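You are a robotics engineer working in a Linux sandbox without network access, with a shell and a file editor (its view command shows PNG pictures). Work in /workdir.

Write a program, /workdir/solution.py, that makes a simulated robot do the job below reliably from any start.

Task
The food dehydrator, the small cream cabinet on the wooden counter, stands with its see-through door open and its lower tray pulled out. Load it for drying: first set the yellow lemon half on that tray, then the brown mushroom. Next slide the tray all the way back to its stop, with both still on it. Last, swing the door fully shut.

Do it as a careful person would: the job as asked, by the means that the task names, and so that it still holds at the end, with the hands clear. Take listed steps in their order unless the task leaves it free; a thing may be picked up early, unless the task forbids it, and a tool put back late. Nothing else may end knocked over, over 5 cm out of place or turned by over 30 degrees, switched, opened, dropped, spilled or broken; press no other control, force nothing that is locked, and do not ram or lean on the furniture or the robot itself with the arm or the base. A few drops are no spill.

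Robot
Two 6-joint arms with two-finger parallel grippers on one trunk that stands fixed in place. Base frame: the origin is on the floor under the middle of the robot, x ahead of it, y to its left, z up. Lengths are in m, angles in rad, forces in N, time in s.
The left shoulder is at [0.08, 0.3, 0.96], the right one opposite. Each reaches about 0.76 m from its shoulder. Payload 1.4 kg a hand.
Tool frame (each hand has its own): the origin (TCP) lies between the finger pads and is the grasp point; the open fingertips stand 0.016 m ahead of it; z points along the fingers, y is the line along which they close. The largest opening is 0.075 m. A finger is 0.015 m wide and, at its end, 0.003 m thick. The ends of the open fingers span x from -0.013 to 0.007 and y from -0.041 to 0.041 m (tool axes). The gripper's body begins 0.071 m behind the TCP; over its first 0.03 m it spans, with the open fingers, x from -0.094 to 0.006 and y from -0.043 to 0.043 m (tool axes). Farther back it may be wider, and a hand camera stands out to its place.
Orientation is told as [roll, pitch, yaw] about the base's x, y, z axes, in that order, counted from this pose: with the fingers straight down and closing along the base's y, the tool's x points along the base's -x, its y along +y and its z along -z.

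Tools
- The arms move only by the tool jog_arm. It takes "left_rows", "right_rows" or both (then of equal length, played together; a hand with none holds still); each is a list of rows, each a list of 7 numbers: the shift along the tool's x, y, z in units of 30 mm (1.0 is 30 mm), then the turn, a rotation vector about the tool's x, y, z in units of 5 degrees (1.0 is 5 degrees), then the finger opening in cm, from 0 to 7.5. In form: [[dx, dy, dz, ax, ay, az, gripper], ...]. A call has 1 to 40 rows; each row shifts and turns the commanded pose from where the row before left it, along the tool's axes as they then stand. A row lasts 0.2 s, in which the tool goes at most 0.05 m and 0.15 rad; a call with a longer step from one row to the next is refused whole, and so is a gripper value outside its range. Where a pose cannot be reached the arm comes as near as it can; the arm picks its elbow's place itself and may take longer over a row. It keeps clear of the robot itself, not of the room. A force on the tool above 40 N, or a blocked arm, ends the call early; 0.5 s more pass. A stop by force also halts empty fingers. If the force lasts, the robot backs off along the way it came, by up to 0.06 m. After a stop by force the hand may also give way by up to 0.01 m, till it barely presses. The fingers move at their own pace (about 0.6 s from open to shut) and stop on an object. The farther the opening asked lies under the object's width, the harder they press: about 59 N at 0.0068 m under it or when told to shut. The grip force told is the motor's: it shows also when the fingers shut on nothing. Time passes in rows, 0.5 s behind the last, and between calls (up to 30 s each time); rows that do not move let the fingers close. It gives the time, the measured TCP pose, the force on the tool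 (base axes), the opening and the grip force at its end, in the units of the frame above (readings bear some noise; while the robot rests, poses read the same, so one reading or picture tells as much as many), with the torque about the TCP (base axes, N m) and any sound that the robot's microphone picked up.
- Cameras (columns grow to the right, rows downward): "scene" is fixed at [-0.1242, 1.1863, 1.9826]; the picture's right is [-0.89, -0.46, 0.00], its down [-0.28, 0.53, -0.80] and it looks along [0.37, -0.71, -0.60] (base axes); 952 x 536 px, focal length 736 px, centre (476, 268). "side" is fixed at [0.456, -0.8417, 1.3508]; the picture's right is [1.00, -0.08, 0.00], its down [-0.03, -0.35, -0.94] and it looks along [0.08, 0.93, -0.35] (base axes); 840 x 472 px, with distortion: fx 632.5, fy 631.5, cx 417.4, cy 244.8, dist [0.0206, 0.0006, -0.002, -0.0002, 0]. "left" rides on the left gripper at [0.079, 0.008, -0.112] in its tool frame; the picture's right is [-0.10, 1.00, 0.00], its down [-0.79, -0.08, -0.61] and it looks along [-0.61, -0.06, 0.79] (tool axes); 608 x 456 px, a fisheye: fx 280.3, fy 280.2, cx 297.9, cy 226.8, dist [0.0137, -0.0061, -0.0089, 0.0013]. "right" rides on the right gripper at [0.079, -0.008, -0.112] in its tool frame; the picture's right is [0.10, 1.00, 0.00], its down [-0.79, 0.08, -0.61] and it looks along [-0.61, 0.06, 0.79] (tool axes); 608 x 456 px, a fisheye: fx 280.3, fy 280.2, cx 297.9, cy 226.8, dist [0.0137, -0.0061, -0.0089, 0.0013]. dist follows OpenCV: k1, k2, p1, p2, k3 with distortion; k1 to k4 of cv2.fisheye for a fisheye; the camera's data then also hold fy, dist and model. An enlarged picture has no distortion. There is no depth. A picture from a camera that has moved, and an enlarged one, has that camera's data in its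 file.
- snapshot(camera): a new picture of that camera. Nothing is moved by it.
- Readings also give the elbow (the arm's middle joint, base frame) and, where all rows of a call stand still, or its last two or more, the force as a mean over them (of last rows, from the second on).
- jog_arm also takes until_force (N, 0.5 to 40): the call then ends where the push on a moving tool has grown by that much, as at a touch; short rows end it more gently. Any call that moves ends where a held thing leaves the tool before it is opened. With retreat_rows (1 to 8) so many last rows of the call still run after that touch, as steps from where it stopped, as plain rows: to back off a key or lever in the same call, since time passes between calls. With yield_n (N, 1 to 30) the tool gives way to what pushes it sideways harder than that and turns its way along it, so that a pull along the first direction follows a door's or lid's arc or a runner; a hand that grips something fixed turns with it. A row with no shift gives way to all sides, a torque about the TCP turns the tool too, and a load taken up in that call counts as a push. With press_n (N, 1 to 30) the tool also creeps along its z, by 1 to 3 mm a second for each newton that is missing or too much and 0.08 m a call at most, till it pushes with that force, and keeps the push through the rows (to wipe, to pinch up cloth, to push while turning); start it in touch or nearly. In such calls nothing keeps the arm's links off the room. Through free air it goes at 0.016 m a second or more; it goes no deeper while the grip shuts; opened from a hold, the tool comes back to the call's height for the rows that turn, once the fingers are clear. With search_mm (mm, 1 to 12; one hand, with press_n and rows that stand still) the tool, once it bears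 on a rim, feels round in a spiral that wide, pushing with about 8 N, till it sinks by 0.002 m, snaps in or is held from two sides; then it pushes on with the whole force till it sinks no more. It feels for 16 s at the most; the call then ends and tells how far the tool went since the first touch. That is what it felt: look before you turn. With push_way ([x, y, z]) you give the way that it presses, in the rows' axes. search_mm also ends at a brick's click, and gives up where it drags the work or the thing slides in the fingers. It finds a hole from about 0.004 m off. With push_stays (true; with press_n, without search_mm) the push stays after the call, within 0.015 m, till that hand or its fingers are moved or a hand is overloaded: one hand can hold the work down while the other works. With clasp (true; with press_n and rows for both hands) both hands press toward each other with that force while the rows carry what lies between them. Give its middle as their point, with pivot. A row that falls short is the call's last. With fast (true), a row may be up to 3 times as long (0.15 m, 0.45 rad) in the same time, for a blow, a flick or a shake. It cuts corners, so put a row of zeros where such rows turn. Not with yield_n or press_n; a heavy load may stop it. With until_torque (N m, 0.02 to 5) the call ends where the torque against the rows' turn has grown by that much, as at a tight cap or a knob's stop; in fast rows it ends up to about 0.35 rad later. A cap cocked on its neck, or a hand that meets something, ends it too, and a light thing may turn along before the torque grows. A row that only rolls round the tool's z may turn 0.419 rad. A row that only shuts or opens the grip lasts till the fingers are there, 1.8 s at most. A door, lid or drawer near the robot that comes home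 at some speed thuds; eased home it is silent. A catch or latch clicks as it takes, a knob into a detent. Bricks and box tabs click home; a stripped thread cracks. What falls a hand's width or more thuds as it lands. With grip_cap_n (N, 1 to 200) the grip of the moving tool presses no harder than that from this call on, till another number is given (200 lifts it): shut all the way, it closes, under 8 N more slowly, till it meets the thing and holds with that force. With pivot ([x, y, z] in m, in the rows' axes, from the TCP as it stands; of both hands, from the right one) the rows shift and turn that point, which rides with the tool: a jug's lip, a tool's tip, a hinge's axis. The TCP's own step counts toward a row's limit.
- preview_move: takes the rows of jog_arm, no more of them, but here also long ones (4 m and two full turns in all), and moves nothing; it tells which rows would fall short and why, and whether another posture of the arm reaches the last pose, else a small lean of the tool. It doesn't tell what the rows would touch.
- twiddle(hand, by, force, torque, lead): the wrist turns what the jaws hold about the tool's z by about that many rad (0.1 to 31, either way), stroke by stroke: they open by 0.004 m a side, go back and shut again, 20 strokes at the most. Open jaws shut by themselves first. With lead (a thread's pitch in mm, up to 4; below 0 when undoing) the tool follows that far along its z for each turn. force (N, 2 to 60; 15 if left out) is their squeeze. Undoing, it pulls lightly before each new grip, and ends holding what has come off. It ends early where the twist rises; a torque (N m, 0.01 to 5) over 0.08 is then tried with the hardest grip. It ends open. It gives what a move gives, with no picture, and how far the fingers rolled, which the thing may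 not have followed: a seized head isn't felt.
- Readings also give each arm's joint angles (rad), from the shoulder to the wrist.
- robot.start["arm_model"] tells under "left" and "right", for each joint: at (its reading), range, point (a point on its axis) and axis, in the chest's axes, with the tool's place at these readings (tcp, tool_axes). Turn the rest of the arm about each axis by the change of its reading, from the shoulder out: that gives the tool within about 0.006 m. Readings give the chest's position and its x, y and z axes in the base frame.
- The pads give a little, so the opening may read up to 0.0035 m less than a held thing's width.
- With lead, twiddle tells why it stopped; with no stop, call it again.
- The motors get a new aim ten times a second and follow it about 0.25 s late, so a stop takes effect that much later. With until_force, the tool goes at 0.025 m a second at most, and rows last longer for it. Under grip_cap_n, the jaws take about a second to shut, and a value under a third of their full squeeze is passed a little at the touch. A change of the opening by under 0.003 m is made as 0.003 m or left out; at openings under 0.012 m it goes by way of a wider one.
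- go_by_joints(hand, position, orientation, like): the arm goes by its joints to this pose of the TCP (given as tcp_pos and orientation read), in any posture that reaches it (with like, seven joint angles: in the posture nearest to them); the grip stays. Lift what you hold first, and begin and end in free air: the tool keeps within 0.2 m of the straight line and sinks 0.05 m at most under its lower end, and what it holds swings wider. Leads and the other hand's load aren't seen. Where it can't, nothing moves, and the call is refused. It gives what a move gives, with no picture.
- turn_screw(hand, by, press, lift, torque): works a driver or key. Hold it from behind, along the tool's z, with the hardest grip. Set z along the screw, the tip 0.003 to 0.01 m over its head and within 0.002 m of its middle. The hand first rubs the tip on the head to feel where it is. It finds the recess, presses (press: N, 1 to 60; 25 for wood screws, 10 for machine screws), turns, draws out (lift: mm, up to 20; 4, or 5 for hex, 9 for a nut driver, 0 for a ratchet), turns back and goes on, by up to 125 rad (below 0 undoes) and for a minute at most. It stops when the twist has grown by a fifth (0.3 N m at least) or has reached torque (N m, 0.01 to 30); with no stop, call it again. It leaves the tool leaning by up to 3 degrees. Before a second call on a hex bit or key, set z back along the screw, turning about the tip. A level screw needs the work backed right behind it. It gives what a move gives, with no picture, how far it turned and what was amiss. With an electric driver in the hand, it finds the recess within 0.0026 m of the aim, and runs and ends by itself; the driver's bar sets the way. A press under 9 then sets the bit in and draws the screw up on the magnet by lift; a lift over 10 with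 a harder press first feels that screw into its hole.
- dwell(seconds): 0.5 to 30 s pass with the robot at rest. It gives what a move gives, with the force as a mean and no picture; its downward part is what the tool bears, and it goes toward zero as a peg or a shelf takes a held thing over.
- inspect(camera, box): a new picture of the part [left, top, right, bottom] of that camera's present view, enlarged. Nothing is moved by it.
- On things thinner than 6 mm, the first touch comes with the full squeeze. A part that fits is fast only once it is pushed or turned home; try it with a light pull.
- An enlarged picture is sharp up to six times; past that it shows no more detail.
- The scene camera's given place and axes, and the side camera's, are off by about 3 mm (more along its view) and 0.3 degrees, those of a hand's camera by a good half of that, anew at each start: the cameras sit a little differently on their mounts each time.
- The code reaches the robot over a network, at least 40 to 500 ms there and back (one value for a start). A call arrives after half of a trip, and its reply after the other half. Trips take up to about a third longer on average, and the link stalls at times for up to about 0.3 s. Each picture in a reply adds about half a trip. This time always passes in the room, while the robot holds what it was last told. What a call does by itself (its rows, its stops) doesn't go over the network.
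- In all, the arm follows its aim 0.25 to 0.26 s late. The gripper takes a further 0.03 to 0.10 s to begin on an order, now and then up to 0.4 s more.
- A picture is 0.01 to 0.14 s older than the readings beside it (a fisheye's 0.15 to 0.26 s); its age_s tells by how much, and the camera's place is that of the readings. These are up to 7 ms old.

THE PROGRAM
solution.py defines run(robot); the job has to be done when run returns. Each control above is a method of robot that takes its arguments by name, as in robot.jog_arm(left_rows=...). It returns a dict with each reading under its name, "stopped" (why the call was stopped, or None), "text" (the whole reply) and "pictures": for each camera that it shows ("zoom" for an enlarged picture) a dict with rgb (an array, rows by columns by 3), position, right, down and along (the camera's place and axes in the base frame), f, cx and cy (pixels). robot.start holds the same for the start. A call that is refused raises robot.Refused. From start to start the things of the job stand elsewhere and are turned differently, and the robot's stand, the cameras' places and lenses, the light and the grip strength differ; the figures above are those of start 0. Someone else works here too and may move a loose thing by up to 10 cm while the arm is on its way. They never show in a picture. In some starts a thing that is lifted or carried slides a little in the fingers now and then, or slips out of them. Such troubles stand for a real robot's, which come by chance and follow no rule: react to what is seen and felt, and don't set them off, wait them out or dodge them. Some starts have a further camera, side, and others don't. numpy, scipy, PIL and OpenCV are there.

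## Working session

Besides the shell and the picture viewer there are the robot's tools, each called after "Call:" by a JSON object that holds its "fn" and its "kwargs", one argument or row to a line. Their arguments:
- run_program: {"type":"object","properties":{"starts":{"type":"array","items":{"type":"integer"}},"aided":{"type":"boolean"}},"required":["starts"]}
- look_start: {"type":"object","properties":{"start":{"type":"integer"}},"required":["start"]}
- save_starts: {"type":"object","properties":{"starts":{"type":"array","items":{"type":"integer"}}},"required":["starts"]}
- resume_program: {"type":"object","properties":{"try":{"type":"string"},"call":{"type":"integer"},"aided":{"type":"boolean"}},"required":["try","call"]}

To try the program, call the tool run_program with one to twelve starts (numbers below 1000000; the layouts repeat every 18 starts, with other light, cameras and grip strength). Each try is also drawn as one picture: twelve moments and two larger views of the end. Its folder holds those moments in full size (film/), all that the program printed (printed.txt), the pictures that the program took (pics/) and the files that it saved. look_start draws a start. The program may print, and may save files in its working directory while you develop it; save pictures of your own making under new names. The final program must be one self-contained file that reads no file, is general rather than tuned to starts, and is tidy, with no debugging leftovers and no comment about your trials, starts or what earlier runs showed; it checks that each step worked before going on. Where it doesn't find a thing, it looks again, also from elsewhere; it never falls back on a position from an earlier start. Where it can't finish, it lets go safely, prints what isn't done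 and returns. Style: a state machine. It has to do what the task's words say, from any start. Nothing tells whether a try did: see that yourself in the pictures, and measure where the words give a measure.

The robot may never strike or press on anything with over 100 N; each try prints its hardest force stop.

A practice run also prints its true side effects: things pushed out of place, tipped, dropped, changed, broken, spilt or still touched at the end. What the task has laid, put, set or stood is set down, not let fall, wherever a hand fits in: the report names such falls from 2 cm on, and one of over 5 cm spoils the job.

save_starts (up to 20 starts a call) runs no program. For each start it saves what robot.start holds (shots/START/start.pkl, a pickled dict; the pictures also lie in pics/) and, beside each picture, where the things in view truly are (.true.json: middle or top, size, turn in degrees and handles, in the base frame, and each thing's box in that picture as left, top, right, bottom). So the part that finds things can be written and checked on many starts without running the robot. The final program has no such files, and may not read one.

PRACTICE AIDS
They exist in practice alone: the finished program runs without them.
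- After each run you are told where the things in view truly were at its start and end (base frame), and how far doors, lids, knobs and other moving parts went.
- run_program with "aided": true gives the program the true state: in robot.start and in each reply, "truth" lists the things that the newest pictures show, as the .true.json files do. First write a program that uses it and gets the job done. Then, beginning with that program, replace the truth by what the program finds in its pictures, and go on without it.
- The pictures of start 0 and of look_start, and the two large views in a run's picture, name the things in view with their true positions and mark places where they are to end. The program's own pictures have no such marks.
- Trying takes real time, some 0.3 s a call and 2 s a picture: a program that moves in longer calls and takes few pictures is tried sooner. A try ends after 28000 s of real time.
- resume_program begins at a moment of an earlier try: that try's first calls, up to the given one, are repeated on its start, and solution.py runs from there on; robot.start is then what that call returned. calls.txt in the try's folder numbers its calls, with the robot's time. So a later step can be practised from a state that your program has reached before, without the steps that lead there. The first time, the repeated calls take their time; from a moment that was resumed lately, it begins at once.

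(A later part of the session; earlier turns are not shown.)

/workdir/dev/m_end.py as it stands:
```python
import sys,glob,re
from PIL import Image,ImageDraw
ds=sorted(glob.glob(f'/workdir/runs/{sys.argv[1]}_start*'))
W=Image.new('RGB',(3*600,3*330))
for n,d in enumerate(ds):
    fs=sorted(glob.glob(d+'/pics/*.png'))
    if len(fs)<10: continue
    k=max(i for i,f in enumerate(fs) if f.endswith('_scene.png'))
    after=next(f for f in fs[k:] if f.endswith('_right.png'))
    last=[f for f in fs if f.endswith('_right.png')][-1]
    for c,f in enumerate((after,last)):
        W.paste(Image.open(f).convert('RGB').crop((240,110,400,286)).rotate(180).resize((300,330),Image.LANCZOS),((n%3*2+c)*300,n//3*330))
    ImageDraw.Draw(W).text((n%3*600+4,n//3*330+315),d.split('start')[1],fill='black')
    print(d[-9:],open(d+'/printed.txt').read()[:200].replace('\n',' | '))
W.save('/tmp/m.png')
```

View /tmp/m.png

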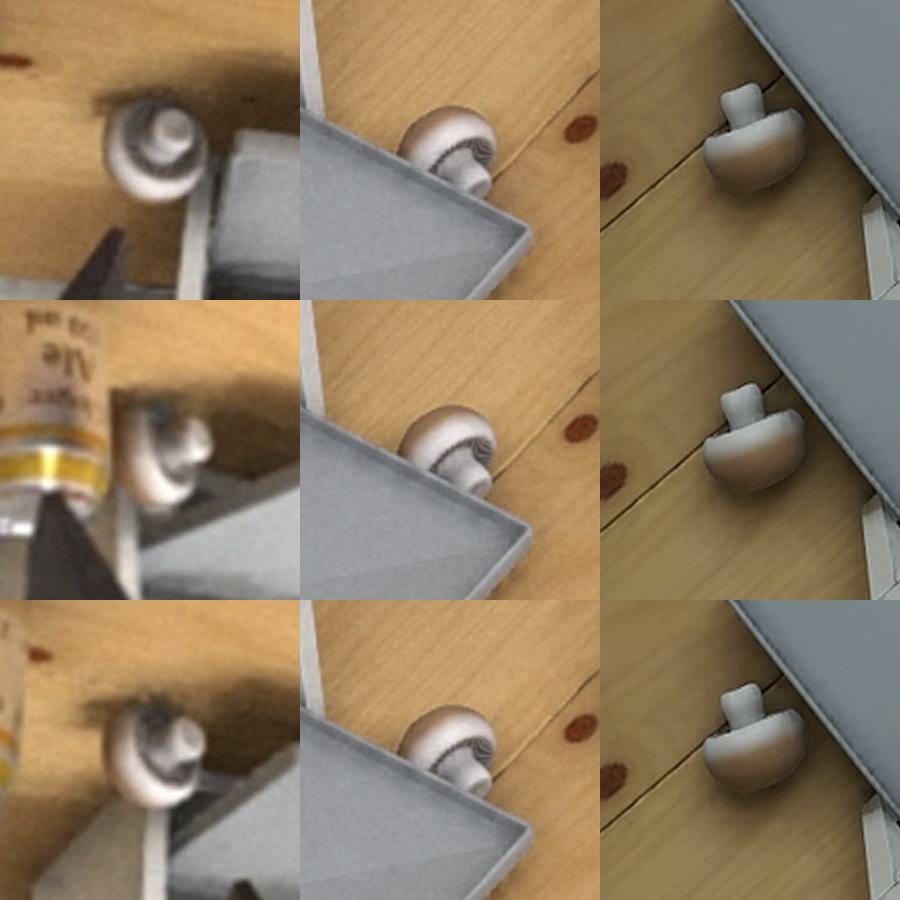

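```bash
cd /workdir/dev && cmp ../solution.py solution_v10_clean.py && echo same; ls src; wc -l ../solution.py; python3 m_end.py 081; grep -n "^def \|^class \|^    def " ../solution.py
```

```text
same
00_head.py
10_arm.py
20_view.py
30_cabinet.py
40_things.py
50_control.py
60_plan.py
80_job.py
1750 ../solution.py
start5075 
start5080 
start5081 
start5082 
start5083 
start5084 
start5085 
start5086 
47:def unit(v):
51:def turn(rotvec):
55:def rotvec(matrix):
59:def combinations(*values):
63:def places(middle, axes, *spans):
69:def heading(yaw):
74:def tool_axes(yaw, tilt, roll=0.0):
83:class Box:
90:    def local(self, points):
93:    def distance(self, points):
98:    def hides(self, eye, points):
109:class Post:
115:    def distance(self, points):
123:class Balls:
127:    def distance(self, points):
133:class Cabinet:
141:    def axes(self):
145:    def tray_front(self):
148:    def point(self, local):
151:    def local(self, points):
154:    def at_tray_height(self, points):
157:    def box(self, low, high):
160:    def shell(self):
167:    def tray(self, upper=False):
173:    def door(self):
179:    def dial(self):
182:    def counter(self, piled=0.0):
185:    def off_limits(self):
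213:def finger_balls(opening):
218:def tip_corners(opening):
222:class Posture(NamedTuple):
232:class Kinematics:
235:    def __init__(self, start, hand):
244:    def solve(self, tcp, axes):
272:    def balls(self, tcp, axes, opening):
283:    def effect(self, tcp, axes):
298:class View:
305:    def __init__(self, picture):
324:    def pixels(self, local):
344:    def project(self, points):
347:    def size_of(self, length, point):
353:    def index(self, uv):
358:    def shows(self, uv):
362:    def block(self, centres, radii, margin):
369:    def contrast(self, uv, normal):
376:    def edge_maps(self, reach):
386:    def thin_edges(self, angle):
393:    def edge_score(self, uv, normal, reach):
397:    def nearest_edges(self, uv, normal, reach):
410:def image_normals(view, points, tangents):
416:def moved(picture, twist, position):
421:def hand_view(picture, tcp, axes, opening):
441:def box_edges(box, eye, spacing, outline_only):
460:def cabinet_edges(cabinet, eye, spacing):
492:def mean_edge_score(view, uv, normal, reach):
498:def search_cabinet(views, reach_from, like):
513:def fit_edges(shape_of, views, spread, widths, start=None):
546:def refine_cabinet(views, guess):
548:    def cabinet_of(x):
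551:    def shape_of(now):
569:def sight_cabinet(view, tcp, cabinet, effect, covariance):
578:    def edges(now, spacing):
603:def outline_score(views, boxes, solids, keep, decoys=()):
621:def door_score(views, cabinet):
628:def tray_score(views, cabinet):
635:def find_door(views, cabinet, angles, bias=0.0):
641:def find_tray(views, cabinet):
650:def above(value, limit, softness):
654:def looks_like_lemon(brightness, warmth, redness):
658:def looks_like_mushroom(brightness, warmth, redness):
663:def looks_like_metal(brightness, warmth, _redness):
668:class Kind:
683:    def radius(self):
687:    def width(self):
691:    def release(self):
695:    def height(self):
699:    def middle(self):
702:    def depth(self, axis):
708:    def outline(self, middle, axis, eye, count):
725:class Food:
732:    def resting(cls, kind, spot, axis=UP):
736:    def foot(self):
739:    def bulk(self):
743:def rounded(*corners):
765:def wood_colour(view, cabinet):
773:def thing_scores(view, wood, kind, middles, axis, solids):
780:    def sample(where):
787:    def mean(values, seen):
790:    def likeness(uv):
803:def can_scores(view, wood, feet, solids):
816:def pooled(results):
822:def peaks(points, score, apart, least):
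831:def fit_food(views, food, spread, solids=()):
833:    def shape_of(now):
845:def find_food(views, cabinet, kind, cans, loaded):
859:    def scores(where, axis):
877:def find_cans(views, cabinet):
883:def spot_food(view, cabinet, food, held):
908:class Blocked(Exception):
912:def shifted(pose, shift):
916:class Arm:
919:    def __init__(self, robot, hand, readings):
929:    def width(self):
933:    def squeeze(self):
937:    def holds(self):
942:    def force(self):
945:    def reading(self):
950:    def pose(self):
955:    def balls(self):
958:    def bulk(self):
964:    def reading_for(self, tcp, axes):
971:    def command(self):
976:    def jog(self, rows, openings=None, **limits):
996:    def follow(self, poses, step):
1017:    def go(self, poses, step, within=0.005):
1026:    def slide(self, pose, way, stations, step):
1033:    def press(self, pose, way, give):
1050:    def miss(self, pose):
1054:    def open_to(self, opening, **limits):
1058:    def grip(self, kind):
1076:    def shut(self, force):
1080:    def snapshot(self):
1083:    def view(self, picture):
1089:    def sight(self, view, cabinet):
1115:class Load:
1123:    def of(cls, food, pose):
1127:    def at(self, pose):
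1132:    def level_tilt(self):
1136:    def points(self):
1144:def clearance(arm, tcp, axes, opening, solids, touchable=(), load=None):
1156:def spare_reach(arm, tcp, axes):
1163:def plan_path(arm, goal, cabinet, solids, load=None, margin=0.03):
1170:    def paths(bends, count):
1177:    def costs(bends):
1204:def bearing(arm, point):
1209:def merit(gap, spare):
1215:def stroke(tcp, axes, way, count):
1221:def grasp_pose(food, axes, pad):
1226:class Grasp(NamedTuple):
1234:    def pose(self, food):
1238:def plan_grasps(arm, food, support, solids, tried):
1266:def plan_lift(arm, load, approach, solids):
1277:def resting_pose(load, spot, axes):
1282:class Placing(NamedTuple):
1288:def placing_options(arm, load, cabinet, solids, leans=(0.0,)):
1299:    def within_rim(x, y):
1309:def plan_placing(arm, load, cabinet, solids, next_kind=None):
1329:def touch_pose(point, inward, axes, opening):
1337:def plan_push(arm, cabinet, solids):
1355:def door_touch(arm, cabinet, angle, short, radius, height, tilt, slant):
1364:class Swing(NamedTuple):
1371:def plan_swing(arm, cabinet, solids):
1409:class Job:
1412:    def __init__(self, robot):
1426:    def run(self):
1440:    def fixed_view(self, picture):
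1446:    def close_ups(self, low, high):
1458:    def look(self, arm):
1467:    def solids(self, arm, without=()):
1475:    def move(self, arm, goal, within=0.005):
1479:    def withdraw(self, arm):
1486:    def find(self, views, kind):
1494:    def plan_placing(self, load):
1499:    def spot(self, view, food):
1509:    def check_load(self, view):
1521:    def locate(self):
1543:    def look_around(self):
1554:    def survey(self):
1574:    def look_again(self):
1581:    def approach(self):
1599:    def close_in(self):
1619:    def take(self):
1630:    def carry(self):
1638:    def set_down(self):
1656:    def push_tray(self):
1682:    def swing_door(self):
1704:    def check_door(self):
1714:    def recover(self):
1727:    def give_up(self):
1749:def run(robot):Traceback (most recent call last):
  File "/workdir/dev/m_end.py", line 9, in <module>
    after=next(f for f in fs[k:] if f.endswith('_right.png'))
StopIteration
```

View /tmp/m.png

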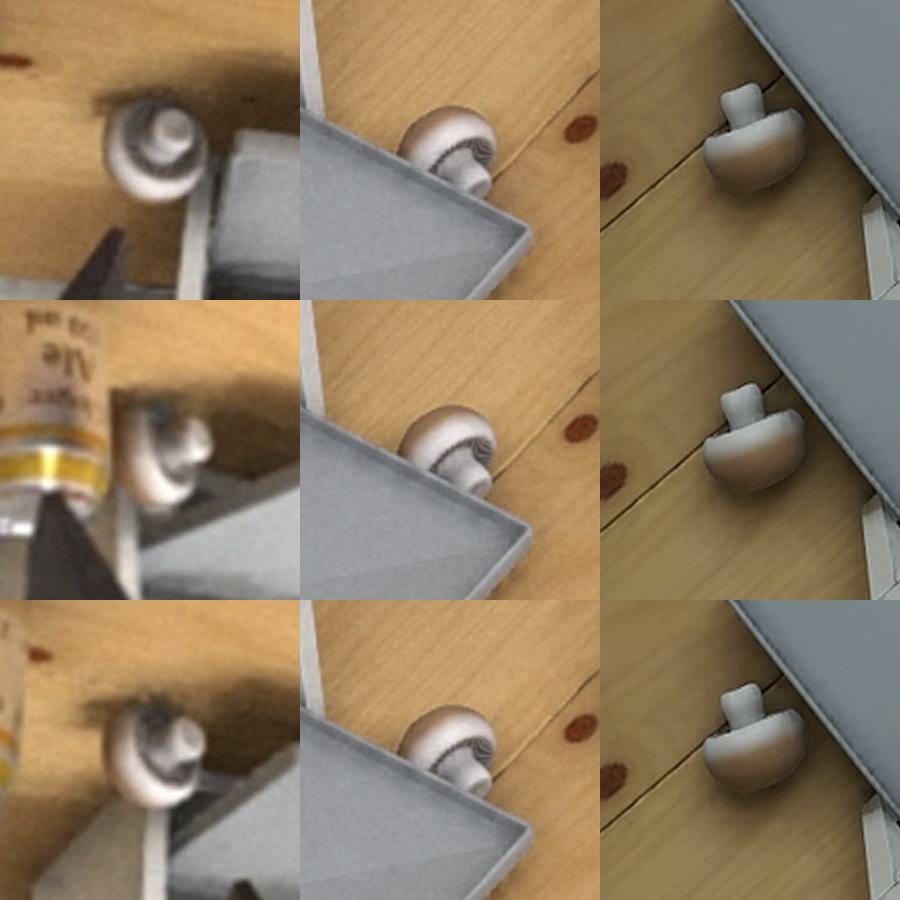

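```bash
cd /workdir/dev; cat m_end.py; sed -n 648,905p ../solution.py
```

```text
import sys,glob,re
from PIL import Image,ImageDraw
ds=sorted(glob.glob(f'/workdir/runs/{sys.argv[1]}_start*'))
W=Image.new('RGB',(3*600,3*330))
for n,d in enumerate(ds):
    fs=sorted(glob.glob(d+'/pics/*.png'))
    if len(fs)<10: continue
    k=max(i for i,f in enumerate(fs) if f.endswith('_scene.png'))
    after=next(f for f in fs[k:] if f.endswith('_right.png'))
    last=[f for f in fs if f.endswith('_right.png')][-1]
    for c,f in enumerate((after,last)):
        W.paste(Image.open(f).convert('RGB').crop((240,110,400,286)).rotate(180).resize((300,330),Image.LANCZOS),((n%3*2+c)*300,n//3*330))
    ImageDraw.Draw(W).text((n%3*600+4,n//3*330+315),d.split('start')[1],fill='black')
    print(d[-9:],open(d+'/printed.txt').read()[:200].replace('\n',' | '))
W.save('/tmp/m.png')
# ------------------------------------------------------------------ finding loose things

def above(value, limit, softness):
    return 0.5 + 0.5 * np.tanh((value - limit) / softness)


def looks_like_lemon(brightness, warmth, redness):
    return above(-redness, 0.11, 0.04) * above(warmth, -0.25, 0.1) * above(brightness, -1.3, 0.2)


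def looks_like_mushroom(brightness, warmth, redness):
    return (above(redness, 0.028, 0.014) * above(-redness, -0.15, 0.03)
            * above(warmth, -0.36, 0.07) * above(-warmth, -0.16, 0.07) * above(brightness, -1.4, 0.2))


def looks_like_metal(brightness, warmth, _redness):
    return above(-warmth, 0.3, 0.1) * above(warmth, -0.95, 0.1) * above(brightness, -0.9, 0.2)


@dataclass(frozen=True, eq=False)
class Kind:
    """A round thing: its (radius, height) profile and a test of its colour against the counter's."""
    name: str
    profile: np.ndarray
    looks_like: Callable
    stand: float = 0.0              # radius of what it stands on
    tumbles: tuple = ()             # the slants at which it may come to lie after a fall
    grip_height: float = 0.0        # the fingers take it this high over its base ...
    pads: np.ndarray = None         # ... with one of these points of the tool, the surest first, ...
    gape: float = 0.0               # ... closing from this opening ...
    nip: float = 0.0                # ... by so much, ...
    cap: float = 200.0              # ... with at most this force (N); with no cap they keep to the opening best
    may_lean: float = 0.0           # it still comes to stand when let go at this slant

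    @property
    def radius(self):
        return self.profile[:, 0].max()

    @property
    def width(self):
        return 2 * self.radius

    @property
    def release(self):
        return min(self.width + 0.016, WIDE_OPEN)

    @property
    def height(self):
        return self.profile[:, 1].max()

    @property
    def middle(self):
        return (self.profile[:, 1].min() + self.height) / 2

    def depth(self, axis):
        """How far the thing reaches below its middle when its axis points this way."""
        rise = axis[..., 2:]
        hull = np.vstack([[self.stand, 0.0], self.profile])
        return np.max(np.sqrt(np.maximum(1 - rise ** 2, 0)) * hull[:, 0] - rise * (hull[:, 1] - self.middle), -1)

    def outline(self, middle, axis, eye, count):
        """Points round the thing's silhouette, and the tangents there."""
        sight = middle - eye
        distance = np.linalg.norm(sight, axis=-1)[..., None, None]
        ahead = unit(sight)[..., None, :]
        side = unit(np.cross(ahead, axis))
        angle = ((np.arange(count) + 0.5) * 2 * np.pi / count)[:, None]
        outward = np.cos(angle) * side + np.sin(angle) * np.cross(side, ahead)
        normal = unit(outward - self.radius / distance * ahead)
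        rise = normal @ axis
        level = normal - rise[..., None] * axis
        support = np.stack([np.linalg.norm(level, axis=-1), rise], -1) @ self.profile.T
        rim = self.profile[np.argmax(support, -1)] - [0, self.middle]
        return middle[..., None, :] + rim[..., :1] * unit(level) + rim[..., 1:] * axis, np.cross(ahead, outward)


@dataclass(frozen=True, eq=False)
class Food:
    """A thing of this kind where it was seen."""
    kind: Kind
    middle: np.ndarray
    axis: np.ndarray

    @classmethod
    def resting(cls, kind, spot, axis=UP):
        return cls(kind, spot + kind.depth(axis) * UP, axis)

    @property
    def foot(self):
        return self.middle - self.kind.depth(self.axis) * UP

    def bulk(self):
        return Post(self.foot, self.kind.radius + 0.001, self.kind.depth(self.axis) + self.kind.depth(-self.axis))


def rounded(*corners):
    """A profile through these (radius, height) corners, given in mm, with its corners eased."""
    points = np.array(corners) / 1000
    cuts = np.stack([0.75 * points[:-1] + 0.25 * points[1:], 0.25 * points[:-1] + 0.75 * points[1:]], 1)
    return np.vstack([points[0], cuts.reshape(-1, 2), points[-1]])


LEMON = Kind("lemon half",
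             rounded((27.4, 0), (27.2, 5), (25.9, 10), (23.6, 14.7),
                     (19.8, 19.5), (11.5, 24.5), (4.8, 28.3), (1, 29.3)),
             looks_like_lemon, stand=0.027, tumbles=(np.radians(155),),
             grip_height=0.0075, pads=np.array([[0.0, 0.0, 0.009]]),
             gape=0.0588, nip=0.0086, cap=4.5, may_lean=np.radians(18))
MUSHROOM = Kind("mushroom",
                rounded((19.3, 15), (21.2, 16), (23.4, 20), (24.2, 25), (23.4, 30), (21, 35), (16, 39.5), (1, 44.5)),
                looks_like_mushroom, stand=0.009, tumbles=tuple(np.radians([45, 81, 170])),
                grip_height=0.025, pads=np.array([[-0.003, 0.0, 0.0], [-0.003, 0.0, 0.006]]),
                gape=0.0514, nip=0.0021, may_lean=np.radians(6))
CAN_RADIUS, CAN_HEIGHT = 0.0265, 0.088
CAN_LID = Kind("lid", np.array([[0.022, 0.0]]), looks_like_metal)


def wood_colour(view, cabinet):
    """The counter's colour in this picture, from the stretch before and beside the cabinet."""
    uv = view.project(places(cabinet.origin, cabinet.axes, (-0.2, 0.2, 0.008), (-0.7, 0.2, 0.008)))
    colours = view.colour[view.index(uv[view.shows(uv)])]
    colours = colours[(colours[:, 1] > 0.3) & (np.abs(colours[:, 2]) < 0.1)]
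    return np.median(colours, 0) if len(colours) > 30 else np.array([4.9, 0.67, 0.0])


def thing_scores(view, wood, kind, middles, axis, solids):
    """For each place: how well the thing's colour and outline fit there, and how much of it is in sight."""
    points, tangents = kind.outline(middles, axis, view.eye, 16)
    middle = points.mean(1, keepdims=True)
    inner = np.concatenate([middle + 0.75 * (points - middle), middle + 0.35 * (points[:, ::2] - middle)], 1)
    outer = middle + 1.35 * (points - middle)

    def sample(where):
        uv = view.project(where)
        seen = view.shows(uv)
        for solid in solids:
            seen &= ~solid.hides(view.eye, where)
        return uv, seen

    def mean(values, seen):
        return np.sum(values * seen, 1) / np.maximum(seen.sum(1), 3)

    def likeness(uv):
        return kind.looks_like(*np.moveaxis(view.colour[view.index(uv)] - wood, -1, 0))

    uv, in_sight = sample(inner)
    inside = mean(likeness(uv), in_sight)
    uv, seen = sample(outer)
    outside = mean(likeness(uv), seen)
    uv, seen = sample(points)
    reach = int(np.clip(view.size_of(0.003, middles.mean(0)), 2, 5))
    edges = mean(view.edge_score(uv, image_normals(view, points, tangents)[1], reach), seen)
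    return 0.65 * inside - 0.35 * outside + 0.5 * edges * np.sqrt(inside), in_sight.mean(1)


def can_scores(view, wood, feet, solids):
    """A can shows a metal lid over an upright wall that is neither bare wood nor metal."""
    lid, in_sight = thing_scores(view, wood, CAN_LID, feet + CAN_HEIGHT * UP, UP, solids)
    heights = np.linspace(0.012, 0.075, 8)[:, None, None]
    sideways = unit(np.cross(feet - view.eye, UP))[:, None, None] * np.array([-1, 1])[:, None] * CAN_RADIUS
    walls = (feet[:, None, None] + heights * UP + sideways).reshape(len(feet), -1, 3)
    uv, normal = image_normals(view, walls, UP)
    wall = mean_edge_score(view, uv, normal, int(np.clip(view.size_of(0.003, feet.mean(0)), 2, 5)))
    front = feet[:, None] + heights[:5, 0] * UP - CAN_RADIUS * unit((feet - view.eye) * [1, 1, 0])[:, None]
    label = above((view.colour[view.index(view.project(front))] - wood)[..., 1], -0.42, 0.1).mean(1)
    return (0.6 * lid + 0.7 * wall * np.sqrt(np.maximum(lid, 0))) * (0.4 + 0.6 * label), in_sight


def pooled(results):
    """One score for each place from the scores of several pictures."""
    score, in_sight = (np.array(column) for column in zip(*results))
    return np.sum(score * in_sight, 0) / (np.sum(in_sight, 0) + 0.15)


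def peaks(points, score, apart, least):
    """The points with the best scores over `least`, none of them nearer to another than `apart`."""
    score, found = score.copy(), []
    while score.max() > least:
        found.append(points[np.argmax(score)])
        score[np.linalg.norm(points - found[-1], axis=1) < apart] = least
    return found


def fit_food(views, food, spread, solids=()):
    """Fit the food's outline; returns it at its new place, and the share of the outline that was found."""
    def shape_of(now):
        shapes = []
        for view in views:
            points, tangents = food.kind.outline(food.middle + now, food.axis, view.eye, 60)
            seen = ~np.any([np.zeros(60, bool)] + [solid.hides(view.eye, points) for solid in solids], 0)
            shapes.append((lambda x, p=points[seen]: p + x - now, tangents[seen]))
        return shapes

    x, _, share = fit_edges(shape_of, views, np.diag(spread), (7, 5, 3, 2, 2))
    return replace(food, middle=food.middle + x), share


def find_food(views, cabinet, kind, cans, loaded):
    """The thing where it likeliest lies, on the counter or on the tray, and its score.

    Once it has been `loaded`, it takes more to believe that it lies on the counter, the more so far from the tray.
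    """
    inset = 0.02
    spots = np.vstack([
        places(cabinet.origin, cabinet.axes, (-COUNTER_AHEAD, 0.16, 0.007), (-0.72, 0.14, 0.007)),
        places(cabinet.point([cabinet.tray_front, 0, TRAY_MESH]), cabinet.axes,
               (inset, TRAY_DEPTH - inset, 0.007), (inset - TRAY_HALF_WIDTH, TRAY_HALF_WIDTH - inset, 0.007))])
    plate = cabinet.tray()[0]
    solids = cabinet.shell() + [replace(plate, high=(*plate.high[:2], TRAY_MESH)), cabinet.tray(upper=True)[0]]
    woods = [wood_colour(view, cabinet) for view in views]

    def scores(where, axis):
        middles = where + kind.depth(axis) * UP
        score = pooled([thing_scores(view, wood, kind, middles, axis, solids) for view, wood in zip(views, woods)])
        in_can = np.any([can.distance(middles) < 0.01 for can in cans], 0)
        strayed = np.maximum(np.linalg.norm(cabinet.local(where) - [-0.08, 0, 0], axis=-1), 0.18)
        return score - 0.2 * in_can - 0.8 * loaded * strayed * ~cabinet.at_tray_height(where)

    score = scores(spots, UP)
    spots = np.vstack([places(spot, cabinet.axes, *[(-0.012, 0.012, 0.003)] * 2)
                       for spot in peaks(spots, score, 0.03, score.max() - 0.15)[:5]])
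    axes = [UP] + [np.cos(slant) * UP + np.sin(slant) * heading(yaw)
                   for slant in kind.tumbles for yaw in np.radians(np.arange(0, 360, 30))]
    table = np.array([scores(spots, axis) - (0 if axis is UP else 0.04) for axis in axes])
    lie, spot = np.unravel_index(np.argmax(table), table.shape)
    food, _ = fit_food(views, Food.resting(kind, spots[spot], axes[lie]), [0.005, 0.005, 0.001], solids)
    return food, table.max()


def find_cans(views, cabinet):
    feet = places(cabinet.origin, cabinet.axes, (-COUNTER_AHEAD, 0.1, 0.006), (-0.75, -0.16, 0.006))
    score = pooled([can_scores(view, wood_colour(view, cabinet), feet, cabinet.shell()) for view in views])
    return [Post(foot, CAN_RADIUS, CAN_HEIGHT) for foot in peaks(feet, score, 2 * CAN_RADIUS, 0.45)]


def spot_food(view, cabinet, food, held):
    """Where a hand picture shows the food; None if it isn't near where it is expected (nearer, if it is held)."""
    ahead = unit(food.middle - view.eye)
    side = unit(np.cross(ahead, UP))
    middles = places(food.middle, np.stack([ahead, side, np.cross(side, ahead)], 1),
                     (-0.02, 0.02, 0.005), (-0.021, 0.021, 0.003), (-0.015, 0.015, 0.003))
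    score = pooled([thing_scores(view, wood_colour(view, cabinet), food.kind, middles, food.axis, [])])
    best = np.argmax(score - (25 if held else 4) * np.linalg.norm(middles - food.middle, axis=1))
    found, share = fit_food([view], replace(food, middle=middles[best]), [0.004] * 3)
    sure = score[best] > 0.5 and share > 0.68 if food.axis[2] > 0.9 else score[best] > 0.25 and share > 0.45
    return found if sure else None


# ------------------------------------------------------------------ moving an arm

ROW_SHIFT, ROW_TURN, MOST_ROWS = 0.03, np.radians(5), 40
FREE, CAREFUL, CREEP, GLIDE, EASE = 0.028, 0.012, 0.005, 0.003, 0.0003      # tool travel in one row
JAW_STEP = 0.004                    # smaller changes of the opening aren't made as told
OVERRUN = 0.014                     # a push that gets this far past where it should end has met nothing
LEAST_SQUEEZE = 1.4                 # a grip of so many newtons carries the food
FRICTION_LAG = np.radians([0.17, 0.65, 0.42, 0.38, 0.28, 0.3])      # each joint trails its command by so much
FIRST_DOUBT = np.concatenate([np.radians([1.0, 1.0, 1.2, 2.5, 2.5, 2.5]), [0.007, 0.007, 0.003]])
DRIFT = np.concatenate([np.radians([0.3, 0.3, 0.4, 0.8, 0.8, 0.8]), [0.001, 0.001, 0.001]])
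```

```bash
cd /workdir/dev; sed -n 1200,1276p ../solution.py; sed -n 1395,1750p ../solution.py
```

```text
        raise Blocked(f"no free way for the {arm.hand} arm")
    return list(zip(p[12::12], r[12::12])) if not load else list(zip(p[6::6], r[6::6]))


def bearing(arm, point):
    offset = point - arm.kinematics.base
    return np.arctan2(offset[..., 1], offset[..., 0])


def merit(gap, spare):
    """Plans are ranked by their tightest spot; below 0 they won't do."""
    gap, spare = np.minimum(gap, 0.02), np.minimum(1.5 * (spare - 0.002), 0.02)
    return np.minimum(gap, spare) + 0.1 * (gap + spare)


def stroke(tcp, axes, way, count):
    """Poses along a straight way from each pose; the first index runs along the way."""
    line = tcp + np.linspace(0, 1, count)[:, None, None] * way
    return line, np.broadcast_to(axes, line.shape + (3,))


def grasp_pose(food, axes, pad):
    kind = food.kind
    return food.middle + (kind.grip_height - kind.middle) * food.axis - axes @ pad, axes


class Grasp(NamedTuple):
    axes: np.ndarray
    pad: np.ndarray
    approach: np.ndarray            # from the grasp back to where the last, straight stretch begins
    load: Load
    merit: float
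    worth: float                    # the merit less what is awkward about it

    def pose(self, food):
        return grasp_pose(food, self.axes, self.pad)


def plan_grasps(arm, food, support, solids, tried):
    """For each tilt of the hand, the best way to take the food, with the hand's camera looking on.

    `tried` holds the hand's axes at earlier goes; other ones are preferred.
    """
    grasps = []
    swing, slope = combinations(np.radians(np.arange(-60, 61, 7.5)), np.radians([20, 45, 70, 90]))
    yaw = bearing(arm, food.middle) + swing
    approach = 0.055 * (np.sin(slope)[:, None] * UP - np.cos(slope)[:, None] * heading(yaw))
    for tilt, pad in product(np.radians(np.arange(20, 66, 2.5)), food.kind.pads):
        tcp, axes = grasp_pose(food, tool_axes(yaw, tilt), pad)
        line, along = stroke(tcp, axes, approach, 5)
        load = Load.of(Food.resting(food.kind, food.foot), (tcp[0], axes[0]))
        gap = np.minimum(clearance(arm, line, along, food.kind.release, solids, [support]).min(0),
                         clearance(arm, line[2:], along[2:], food.kind.width, solids, load=load).min(0))
        eye = tcp + axes @ CAMERA_IN_TOOL
        gap = np.minimum(gap, 1.5 * (eye[:, 2] - food.foot[2] - 0.003))
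        merits = merit(gap, spare_reach(arm, line, along).min(0))
        sight = stroke(eye, axes, 0.75 * (food.middle - eye), 6)[0][1:]
        hidden = np.clip(0.015 - np.min([solid.distance(sight) for solid in solids], (0, 1)), 0, 0.025)
        repeats = sum(np.exp(-20 * np.sum((axes - earlier) ** 2, (1, 2))) for earlier in tried)
        worth = merits - (0.004 * abs(tilt - USUAL_TILT) + 0.003 * np.abs(swing) + 0.002 * np.abs(slope - 0.9)
                          + 0.6 * pad[2] + 0.02 * (axes[:, :, 1] @ food.axis) ** 2 + 0.35 * hidden + 0.003 * repeats)
        k = np.argmax(worth)
        grasps.append(Grasp(axes[k], pad, approach[k], Load.of(food, (tcp[k], axes[k])), merits[k], worth[k]))
    return grasps


def plan_lift(arm, load, approach, solids):
    """The poses that lift the load: straight up if there is room, else more or less back the way the hand came."""
    tcp, axes = shifted(arm.pose(), 0.008 * UP)
    back = np.linspace(0, 1, 4)
    ways = np.outer(back, 0.6 * approach) + np.outer(1 - back, 0.024 * UP)
    line, along = stroke(tcp, axes, ways, 4)
    room = np.minimum(clearance(arm, line, along, arm.width, solids, load=load), spare_reach(arm, line, along) + 0.01)
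    way = ways[np.argmax(np.minimum(room[1:], 0.012).sum(0) - 0.001 * back)]
    return [(tcp, axes), (tcp + way, axes)]


# ------------------------------------------------------------------ the job

FOOD = (LEMON, MUSHROOM)            # in the order in which they go on the tray
# Where the hands wait and look from: a place in the cabinet's frame, then heading and tilt in degrees.
LOOKOUTS = [((-0.30, -0.26, 0.17), 10, 42), ((-0.28, -0.12, 0.14), 5, 44), ((-0.30, -0.40, 0.17), 15, 40)]
INTO_CABINET = 1                    # the lookout that shows the whole tray when it is in
LEFT_LOOKOUT = ((-0.34, 0.22, 0.17), -20, 45)
LOADING_TRAVEL = 0.08               # the tray has to be out this far to be loaded
TRAY_GIVES = (0.002, 0.003, 0.004)  # each press on the tray is firmer, but none so firm as to shift the cabinet
TRAY_DOUBTS = (-np.inf, 0.003, 0.006, 0.012, 0.035)     # how far out it may seem after so many presses met its stop
KNUCKLE_FORCE = 15.0                # squeeze of the empty fingers while they push
MOST_VISITS = 20                    # to any one state


class Job:
    """The state machine. Each state is a method that returns the next state, or None at the end."""

    def __init__(self, robot):
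        self.robot = robot
        readings = dict(robot.start)
        self.arms = self.left, self.right = [Arm(robot, hand, readings) for hand in ("left", "right")]
        self.watching = [name for name in robot.start["pictures"] if name in FIXED_CAMERAS]
        self.cameras = {}           # fixed cameras: name -> (whole view, its small turn and shift)
        self.cabinet = self.cans = None
        self.food = {}              # kind -> where it lies, as long as it could be in an arm's way
        self.on_tray = dict.fromkeys(FOOD, False)
        self.lookout = self.vain_looks = self.tray_presses = self.door_presses = 0
        self.tried = {kind: [] for kind in FOOD}        # the hand's axes at each go for this food
        self.kind = self.grasp = self.load = self.placing = None
        self.tray_in = self.door_shut = False

    def run(self):
        state, visits = self.locate, Counter()
        while state:
            visits[state] += 1
            if visits[state] > MOST_VISITS:
                state = self.give_up
            try:
                state = state()
            except (Blocked, self.robot.Refused) as trouble:
                print(trouble)
                state = self.recover

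    # ---- looking and moving

    def fixed_view(self, picture):
        view = View(picture)
        for arm in self.arms:
            view.block(*arm.balls(), 0.012)
        return view

    def close_ups(self, low, high):
        """Enlarged pictures of a box in the cabinet's frame, from the fixed cameras that see it."""
        corners = self.cabinet.point(np.stack(combinations(*zip(low, high)), 1))
        views = []
        for name, (whole, error) in self.cameras.items():
            uv = np.clip(whole.project(corners), 0, [whole.width, whole.height])
            if np.ptp(uv, axis=0).min() > 40:
                box = [int(edge) for edge in (*uv.min(0), *uv.max(0))]
                picture = self.robot.inspect(camera=name, box=box)["pictures"]["zoom"]
                views.append(self.fixed_view(moved(picture, turn(error[:3]), picture["position"] + error[3:])))
        return views

    def look(self, arm):
        """Take a hand picture and sight the cabinet in it; returns the view and whether that worked."""
        picture = arm.snapshot()
        view = arm.view(picture)
        if arm is self.right and self.load:
            view.block([self.load.at(arm.pose()).middle], [self.load.kind.radius], 0.004)
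        sighted = arm.sight(view, self.cabinet)
        return arm.view(picture), sighted

    def solids(self, arm, without=()):
        """All that the arm has to keep clear of, but for the counter, the lower tray and the door."""
        cabinet = self.cabinet
        fixed = cabinet.shell() + cabinet.tray(upper=True) + [cabinet.dial()] + cabinet.off_limits()
        cans = [cabinet.counter(piled=CAN_HEIGHT)] if self.cans is None else self.cans
        food = [food.bulk() for kind, food in self.food.items() if kind not in without]
        return fixed + cans + food + [other.bulk() for other in self.arms if other is not arm]

    def move(self, arm, goal, within=0.005):
        load = self.load if arm is self.right else None
        arm.go(plan_path(arm, goal, self.cabinet, self.solids(arm), load), CAREFUL if load else FREE, within)

    def withdraw(self, arm):
        """Bring the hand to where it is out of the way and has a view of the cabinet."""
        spot, yaw, tilt = LEFT_LOOKOUT if arm is self.left else LOOKOUTS[self.lookout % len(LOOKOUTS)]
        goal = self.cabinet.point(spot), tool_axes(self.cabinet.yaw + np.radians(yaw), np.radians(tilt))
        if arm.miss(goal) > 0.03:
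            self.move(arm, goal, 0.02)

    def find(self, views, kind):
        """Note where this food is; returns whether it was seen."""
        food, score = find_food(views, self.cabinet, kind, self.cans, self.on_tray[kind])
        if score < 0.4:
            return False
        self.food[kind], self.on_tray[kind] = food, self.cabinet.at_tray_height(food.foot)
        return True

    def plan_placing(self, load):
        solids = self.solids(self.right, without=[load.kind]) + [self.cabinet.counter()] + self.cabinet.door()
        waiting = [kind for kind in FOOD if kind is not load.kind and not self.on_tray[kind]]
        return plan_placing(self.right, load, self.cabinet, solids, *waiting)

    def spot(self, view, food):
        """Where a hand picture shows the food, or None. If the other food hides it, it is taken to be where it was."""
        for other in self.food.values():
            nearer = np.linalg.norm(other.middle - view.eye) < np.linalg.norm(food.middle - view.eye)
            if nearer and other.kind is not food.kind:
                view.block([other.middle], [other.kind.radius], 0.004)
                if view.shows(view.project(food.kind.outline(food.middle, food.axis, view.eye, 24)[0])).mean() < 0.5:
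                    return food
        return spot_food(view, self.cabinet, food, held=self.load is not None)

    def check_load(self, view):
        """See where the food sits in the fingers now, as it may have slid."""
        arm = self.right
        if not arm.holds:
            raise Blocked(f"the {self.kind.name} has slipped out")
        tcp, axes = arm.pose()
        food = self.spot(view, self.load.at((tcp, axes)))
        if food:
            self.load = replace(self.load, middle=(food.middle - tcp) @ axes)

    # ---- states

    def locate(self):
        """Find the cabinet, near its last place or else anywhere, and its open door."""
        views = [self.fixed_view(self.robot.snapshot(camera=name)["pictures"][name]) if name in FIXED_CAMERAS
                 else self.right.view(self.right.snapshot()) for name in self.watching]
        share = 0.0
        if self.cabinet:
            cabinet, errors, share = refine_cabinet(views, self.cabinet)
        if share < GOOD_FIT:
            like = self.cabinet or Cabinet(np.zeros(3), tray_out=TRAY_TRAVEL - 0.01)
            guess = search_cabinet(views, self.robot.start["chest position"], like)
            cabinet, errors, share = refine_cabinet(views, guess)
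        if share >= GOOD_FIT:
            self.cabinet = cabinet
            self.cameras = {name: seen for name, *seen in zip(self.watching, views, errors) if name in FIXED_CAMERAS}
        if not self.cabinet:
            return self.look_around
        if self.tray_in:
            return self.check_door
        views = self.close_ups((-0.3, 0.0, 0.0), (0.0, 0.27, DOOR_TOP))
        self.cabinet = find_door(views, self.cabinet, DOOR_WIDEST - np.radians(np.arange(40)), bias=0.15)
        return self.survey

    def look_around(self):
        """Raise the right hand close to the chest, so that its camera can help to find the cabinet."""
        arm = self.right
        self.lookout += 1
        spot = arm.kinematics.base + [0.27, 0.06 * (self.lookout % 3), 0.16]
        raised = np.array([*arm.pose()[0][:2], spot[2]])
        arm.go([(raised, tool_axes(bearing(arm, raised), USUAL_TILT)), (spot, tool_axes(0.25, np.radians(42)))],
               FREE, 0.02)
        self.watching = sorted({*self.watching, "right"})
        return self.locate

    def survey(self):
        """Look over the counter and the tray, and choose the next step by what is seen."""
        self.withdraw(self.right)
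        view, sighted = self.look(self.right)
        if not sighted:
            return self.look_again
        views = [view] + self.close_ups((-COUNTER_AHEAD, -0.62, 0.0), (0.05, 0.13, 0.05))
        self.cabinet = find_tray(views, self.cabinet)
        self.cans = find_cans(views, self.cabinet)
        seen = [kind for kind in FOOD if self.find(views, kind)]
        self.kind = next((kind for kind in FOOD if not self.on_tray[kind]), None)
        if len(seen) == len(FOOD):
            self.vain_looks = 0
        elif self.vain_looks < len(LOOKOUTS) or self.kind not in [*seen, None]:
            return self.look_again
        if self.kind:
            return self.approach if self.cabinet.tray_out > LOADING_TRAVEL else self.give_up
        self.tray_in = self.cabinet.tray_out < TRAY_DOUBTS[:self.tray_presses + 1][-1]
        return self.swing_door if self.tray_in else self.push_tray

    def look_again(self):
        """Go to the next lookout and begin the search anew."""
        self.lookout += 1
        self.vain_looks += 1
        self.withdraw(self.right)
        return self.locate

    def approach(self):
        """Choose a grasp that also allows setting the food down, and bring the open hand before it.

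        With each further go at the same food, a tighter spot will do.
        """
        arm, food, cabinet = self.right, self.food[self.kind], self.cabinet
        solids = self.solids(arm, without=[self.kind]) + cabinet.tray() + cabinet.door()
        grasps = plan_grasps(arm, food, cabinet.counter(), solids, self.tried[self.kind])
        self.grasp = max(sorted(grasps, key=lambda grasp: grasp.worth)[-5:],
                         key=lambda grasp: grasp.worth + min(grasp.merit, self.plan_placing(grasp.load).merit))
        self.tried[self.kind].append(self.grasp.axes)
        if self.grasp.merit < -0.003 * min(len(self.tried[self.kind]), 4):
            print(f"no way to take the {self.kind.name}")
            return self.look_again
        arm.open_to(WIDE_OPEN if self.grasp.merit > 0.013 else self.kind.release)
        self.move(arm, shifted(self.grasp.pose(food), self.grasp.approach))
        return self.close_in

    def close_in(self):
        """Bring the fingers round the food, guided by the hand's camera."""
        arm, approach, planned = self.right, self.grasp.approach, self.food[self.kind]
        food = self.spot(self.look(arm)[0], planned)
        if food is None or np.linalg.norm(food.middle - planned.middle) > 0.02:
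            return self.survey
        length = np.linalg.norm(approach)
        for start, within in ((length, 0.005), (0.02, 0.006), (0.02, 0.009)):
            pose = self.grasp.pose(food)
            arm.go([shifted(pose, start * unit(approach))], CAREFUL, 0.01)
            arm.slide(pose, -unit(approach), [-0.45 * start, -0.2 * start, 0.0], CREEP)
            food = self.spot(arm.view(arm.snapshot()), food)
            if food is None:
                break
            self.food[self.kind] = food
            if np.linalg.norm(self.grasp.pose(food)[0] - arm.pose()[0]) < within:
                return self.take
        arm.follow([shifted(pose, approach)], CAREFUL)
        return self.survey

    def take(self):
        """Grip the food lightly and lift it a little."""
        arm, pose, approach = self.right, self.right.pose(), self.grasp.approach
        if not arm.grip(self.kind):
            arm.open_to(self.kind.release)
            arm.follow([shifted(pose, approach)], CAREFUL)
            return self.survey
        self.load = Load.of(self.food.pop(self.kind), pose)
        arm.follow(plan_lift(arm, self.load, approach, self.solids(arm) + self.cabinet.tray()), CREEP)
        return self.carry

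    def carry(self):
        """Bring the food, low over the counter, to just above a free spot on the tray."""
        arm = self.right
        self.check_load(self.look(arm)[0])
        self.placing = self.plan_placing(self.load)
        self.move(arm, shifted(resting_pose(self.load, self.placing.spot, self.placing.axes), HOVER * UP))
        return self.set_down

    def set_down(self):
        """Lower the food to the tray without pressing it on, which would tip it; let go and lift the hand off."""
        arm = self.right
        self.check_load(self.look(arm)[0])
        pose = resting_pose(self.load, self.placing.spot, self.placing.axes)
        arm.slide(pose, -UP, [-0.016, -0.008], CREEP)
        for _ in range(2):
            arm.aim = arm.reading()
            arm.follow([shifted(pose, 0.001 * UP)], GLIDE)
            if arm.pose()[0][2] < pose[0][2] + 0.004:
                break
        self.food[self.kind], self.load = self.load.at(arm.pose()), None
        self.on_tray[self.kind] = True
        arm.open_to(self.kind.release)
        arm.aim = arm.reading()
        arm.go([shifted(arm.pose(), RISE * UP)], CREEP, 0.008)
        return self.survey

    def push_tray(self):
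        """Push the tray by its front rim until it goes no farther. Any jolt may tip the food, so it is met gently."""
        arm, cabinet = self.right, self.cabinet
        inward, travel = cabinet.axes[:, 0], max(cabinet.tray_out, 0.0)
        home = plan_push(arm, cabinet, self.solids(arm, without=FOOD) + [cabinet.counter()] + cabinet.door())
        arm.open_to(PUSH_OPENING)
        self.move(arm, shifted(home, -(travel + RUN_UP) * inward))
        self.look(arm)
        arm.slide(home, inward, [-travel - 0.022, -travel - 0.011], CREEP)
        try:
            arm.follow([shifted(home, min(0.008 - travel, -0.008) * inward)], EASE)
            for depth in [*np.arange(0.02 - travel, -0.03, 0.06), -0.008]:
                arm.follow([shifted(home, depth * inward)], GLIDE)
                if abs(arm.pose()[0][2] - home[0][2]) > 0.008:
                    raise Blocked("the fingertips have slipped off the tray's rim")
            self.tray_presses += abs(arm.press(home, inward, TRAY_GIVES[:self.tray_presses + 1][-1])) < 0.012
        except Blocked as trouble:
            print(trouble)
        depth = (arm.pose()[0] - home[0]) @ inward
        self.cabinet, self.food = replace(cabinet, tray_out=max(-depth, 0.0)), {}
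        arm.go([shifted(home, (depth - 0.06) * inward)], CAREFUL, 0.01)
        arm.open_to(WIDE_OPEN)
        self.lookout = INTO_CABINET
        self.withdraw(arm)
        return self.locate

    def swing_door(self):
        """Push the door toward shut with the arm that gets it farthest. If no catch takes, all is looked at anew."""
        cabinet = self.cabinet
        swings = [plan_swing(arm, cabinet, self.solids(arm) + [cabinet.counter()]) for arm in self.arms]
        arm, poses, end_angle, _ = max(swings, key=lambda swing: swing.merit)
        inward = heading(cabinet.yaw - end_angle)
        if len(poses) < 3:
            raise Blocked("no way to push the door")
        arm.shut(KNUCKLE_FORCE)
        self.move(arm, poses[0], 0.01)
        self.look(arm)
        if end_angle > 0:
            arm.follow(poses, CAREFUL)
        else:
            arm.follow(poses[:-1], CAREFUL)
            arm.follow([shifted(poses[-1], -0.008 * inward)], GLIDE)
            self.door_presses += arm.press(poses[-1], inward, 0.003) < OVERRUN
        arm.follow([shifted(poses[-1], -0.04 * inward)], CAREFUL)
        self.cabinet = replace(cabinet, door_angle=end_angle)
        self.withdraw(arm)
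        return self.check_door if end_angle > 0 or arm.clicks else self.locate

    def check_door(self):
        """See how far the door stands open. If its catch wasn't heard, it is pressed once more."""
        views = [self.look(arm)[0] for arm in self.arms] + self.close_ups((-0.2, -0.15, 0.0), (0.0, 0.15, DOOR_TOP))
        self.cabinet = find_door(views, self.cabinet, np.arange(0, DOOR_WIDEST, np.radians(0.5)))
        for arm in self.arms:
            self.withdraw(arm)
        latched = self.left.clicks or self.right.clicks or self.door_presses > 1
        self.door_shut = bool(latched) and self.cabinet.door_angle < np.radians(1.2)
        return None if self.door_shut else self.swing_door

    def recover(self):
        """After a stop or a slip, go on from what is left."""
        arm = self.right
        if self.tray_in or not self.cabinet:
            return self.locate
        if self.load:
            arm.follow([shifted(arm.pose(), 0.012 * UP)], CREEP)
            if arm.holds:
                return self.carry
            self.load = None
            arm.open_to(self.kind.release)
        return self.survey

    def give_up(self):
        """Set down what is held, take the hands away and tell what is left undone."""
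        arm = self.right
        with suppress(Blocked):
            if self.load and arm.holds:
                foot = self.load.at(arm.pose()).foot
                over_tray = self.cabinet.tray()[0].hides(foot, foot - UP)
                drop = self.cabinet.local(foot)[2] - over_tray * TRAY_MESH
                arm.follow([shifted(arm.pose(), -drop * UP)], CREEP)
        with suppress(Blocked):
            if self.load:
                self.load = None
                arm.open_to(WIDE_OPEN)
                arm.follow([shifted(arm.pose(), RISE * UP)], CREEP)
        for arm in self.arms if self.cabinet else []:
            with suppress(Blocked):
                self.withdraw(arm)
        steps = {f"{kind.name} on the tray": self.on_tray[kind] for kind in FOOD}
        steps.update({"tray slid in": self.tray_in, "door shut": self.door_shut})
        print("Not done:", ", ".join(step for step, done in steps.items() if not done))


def run(robot):
    Job(robot).run()
```

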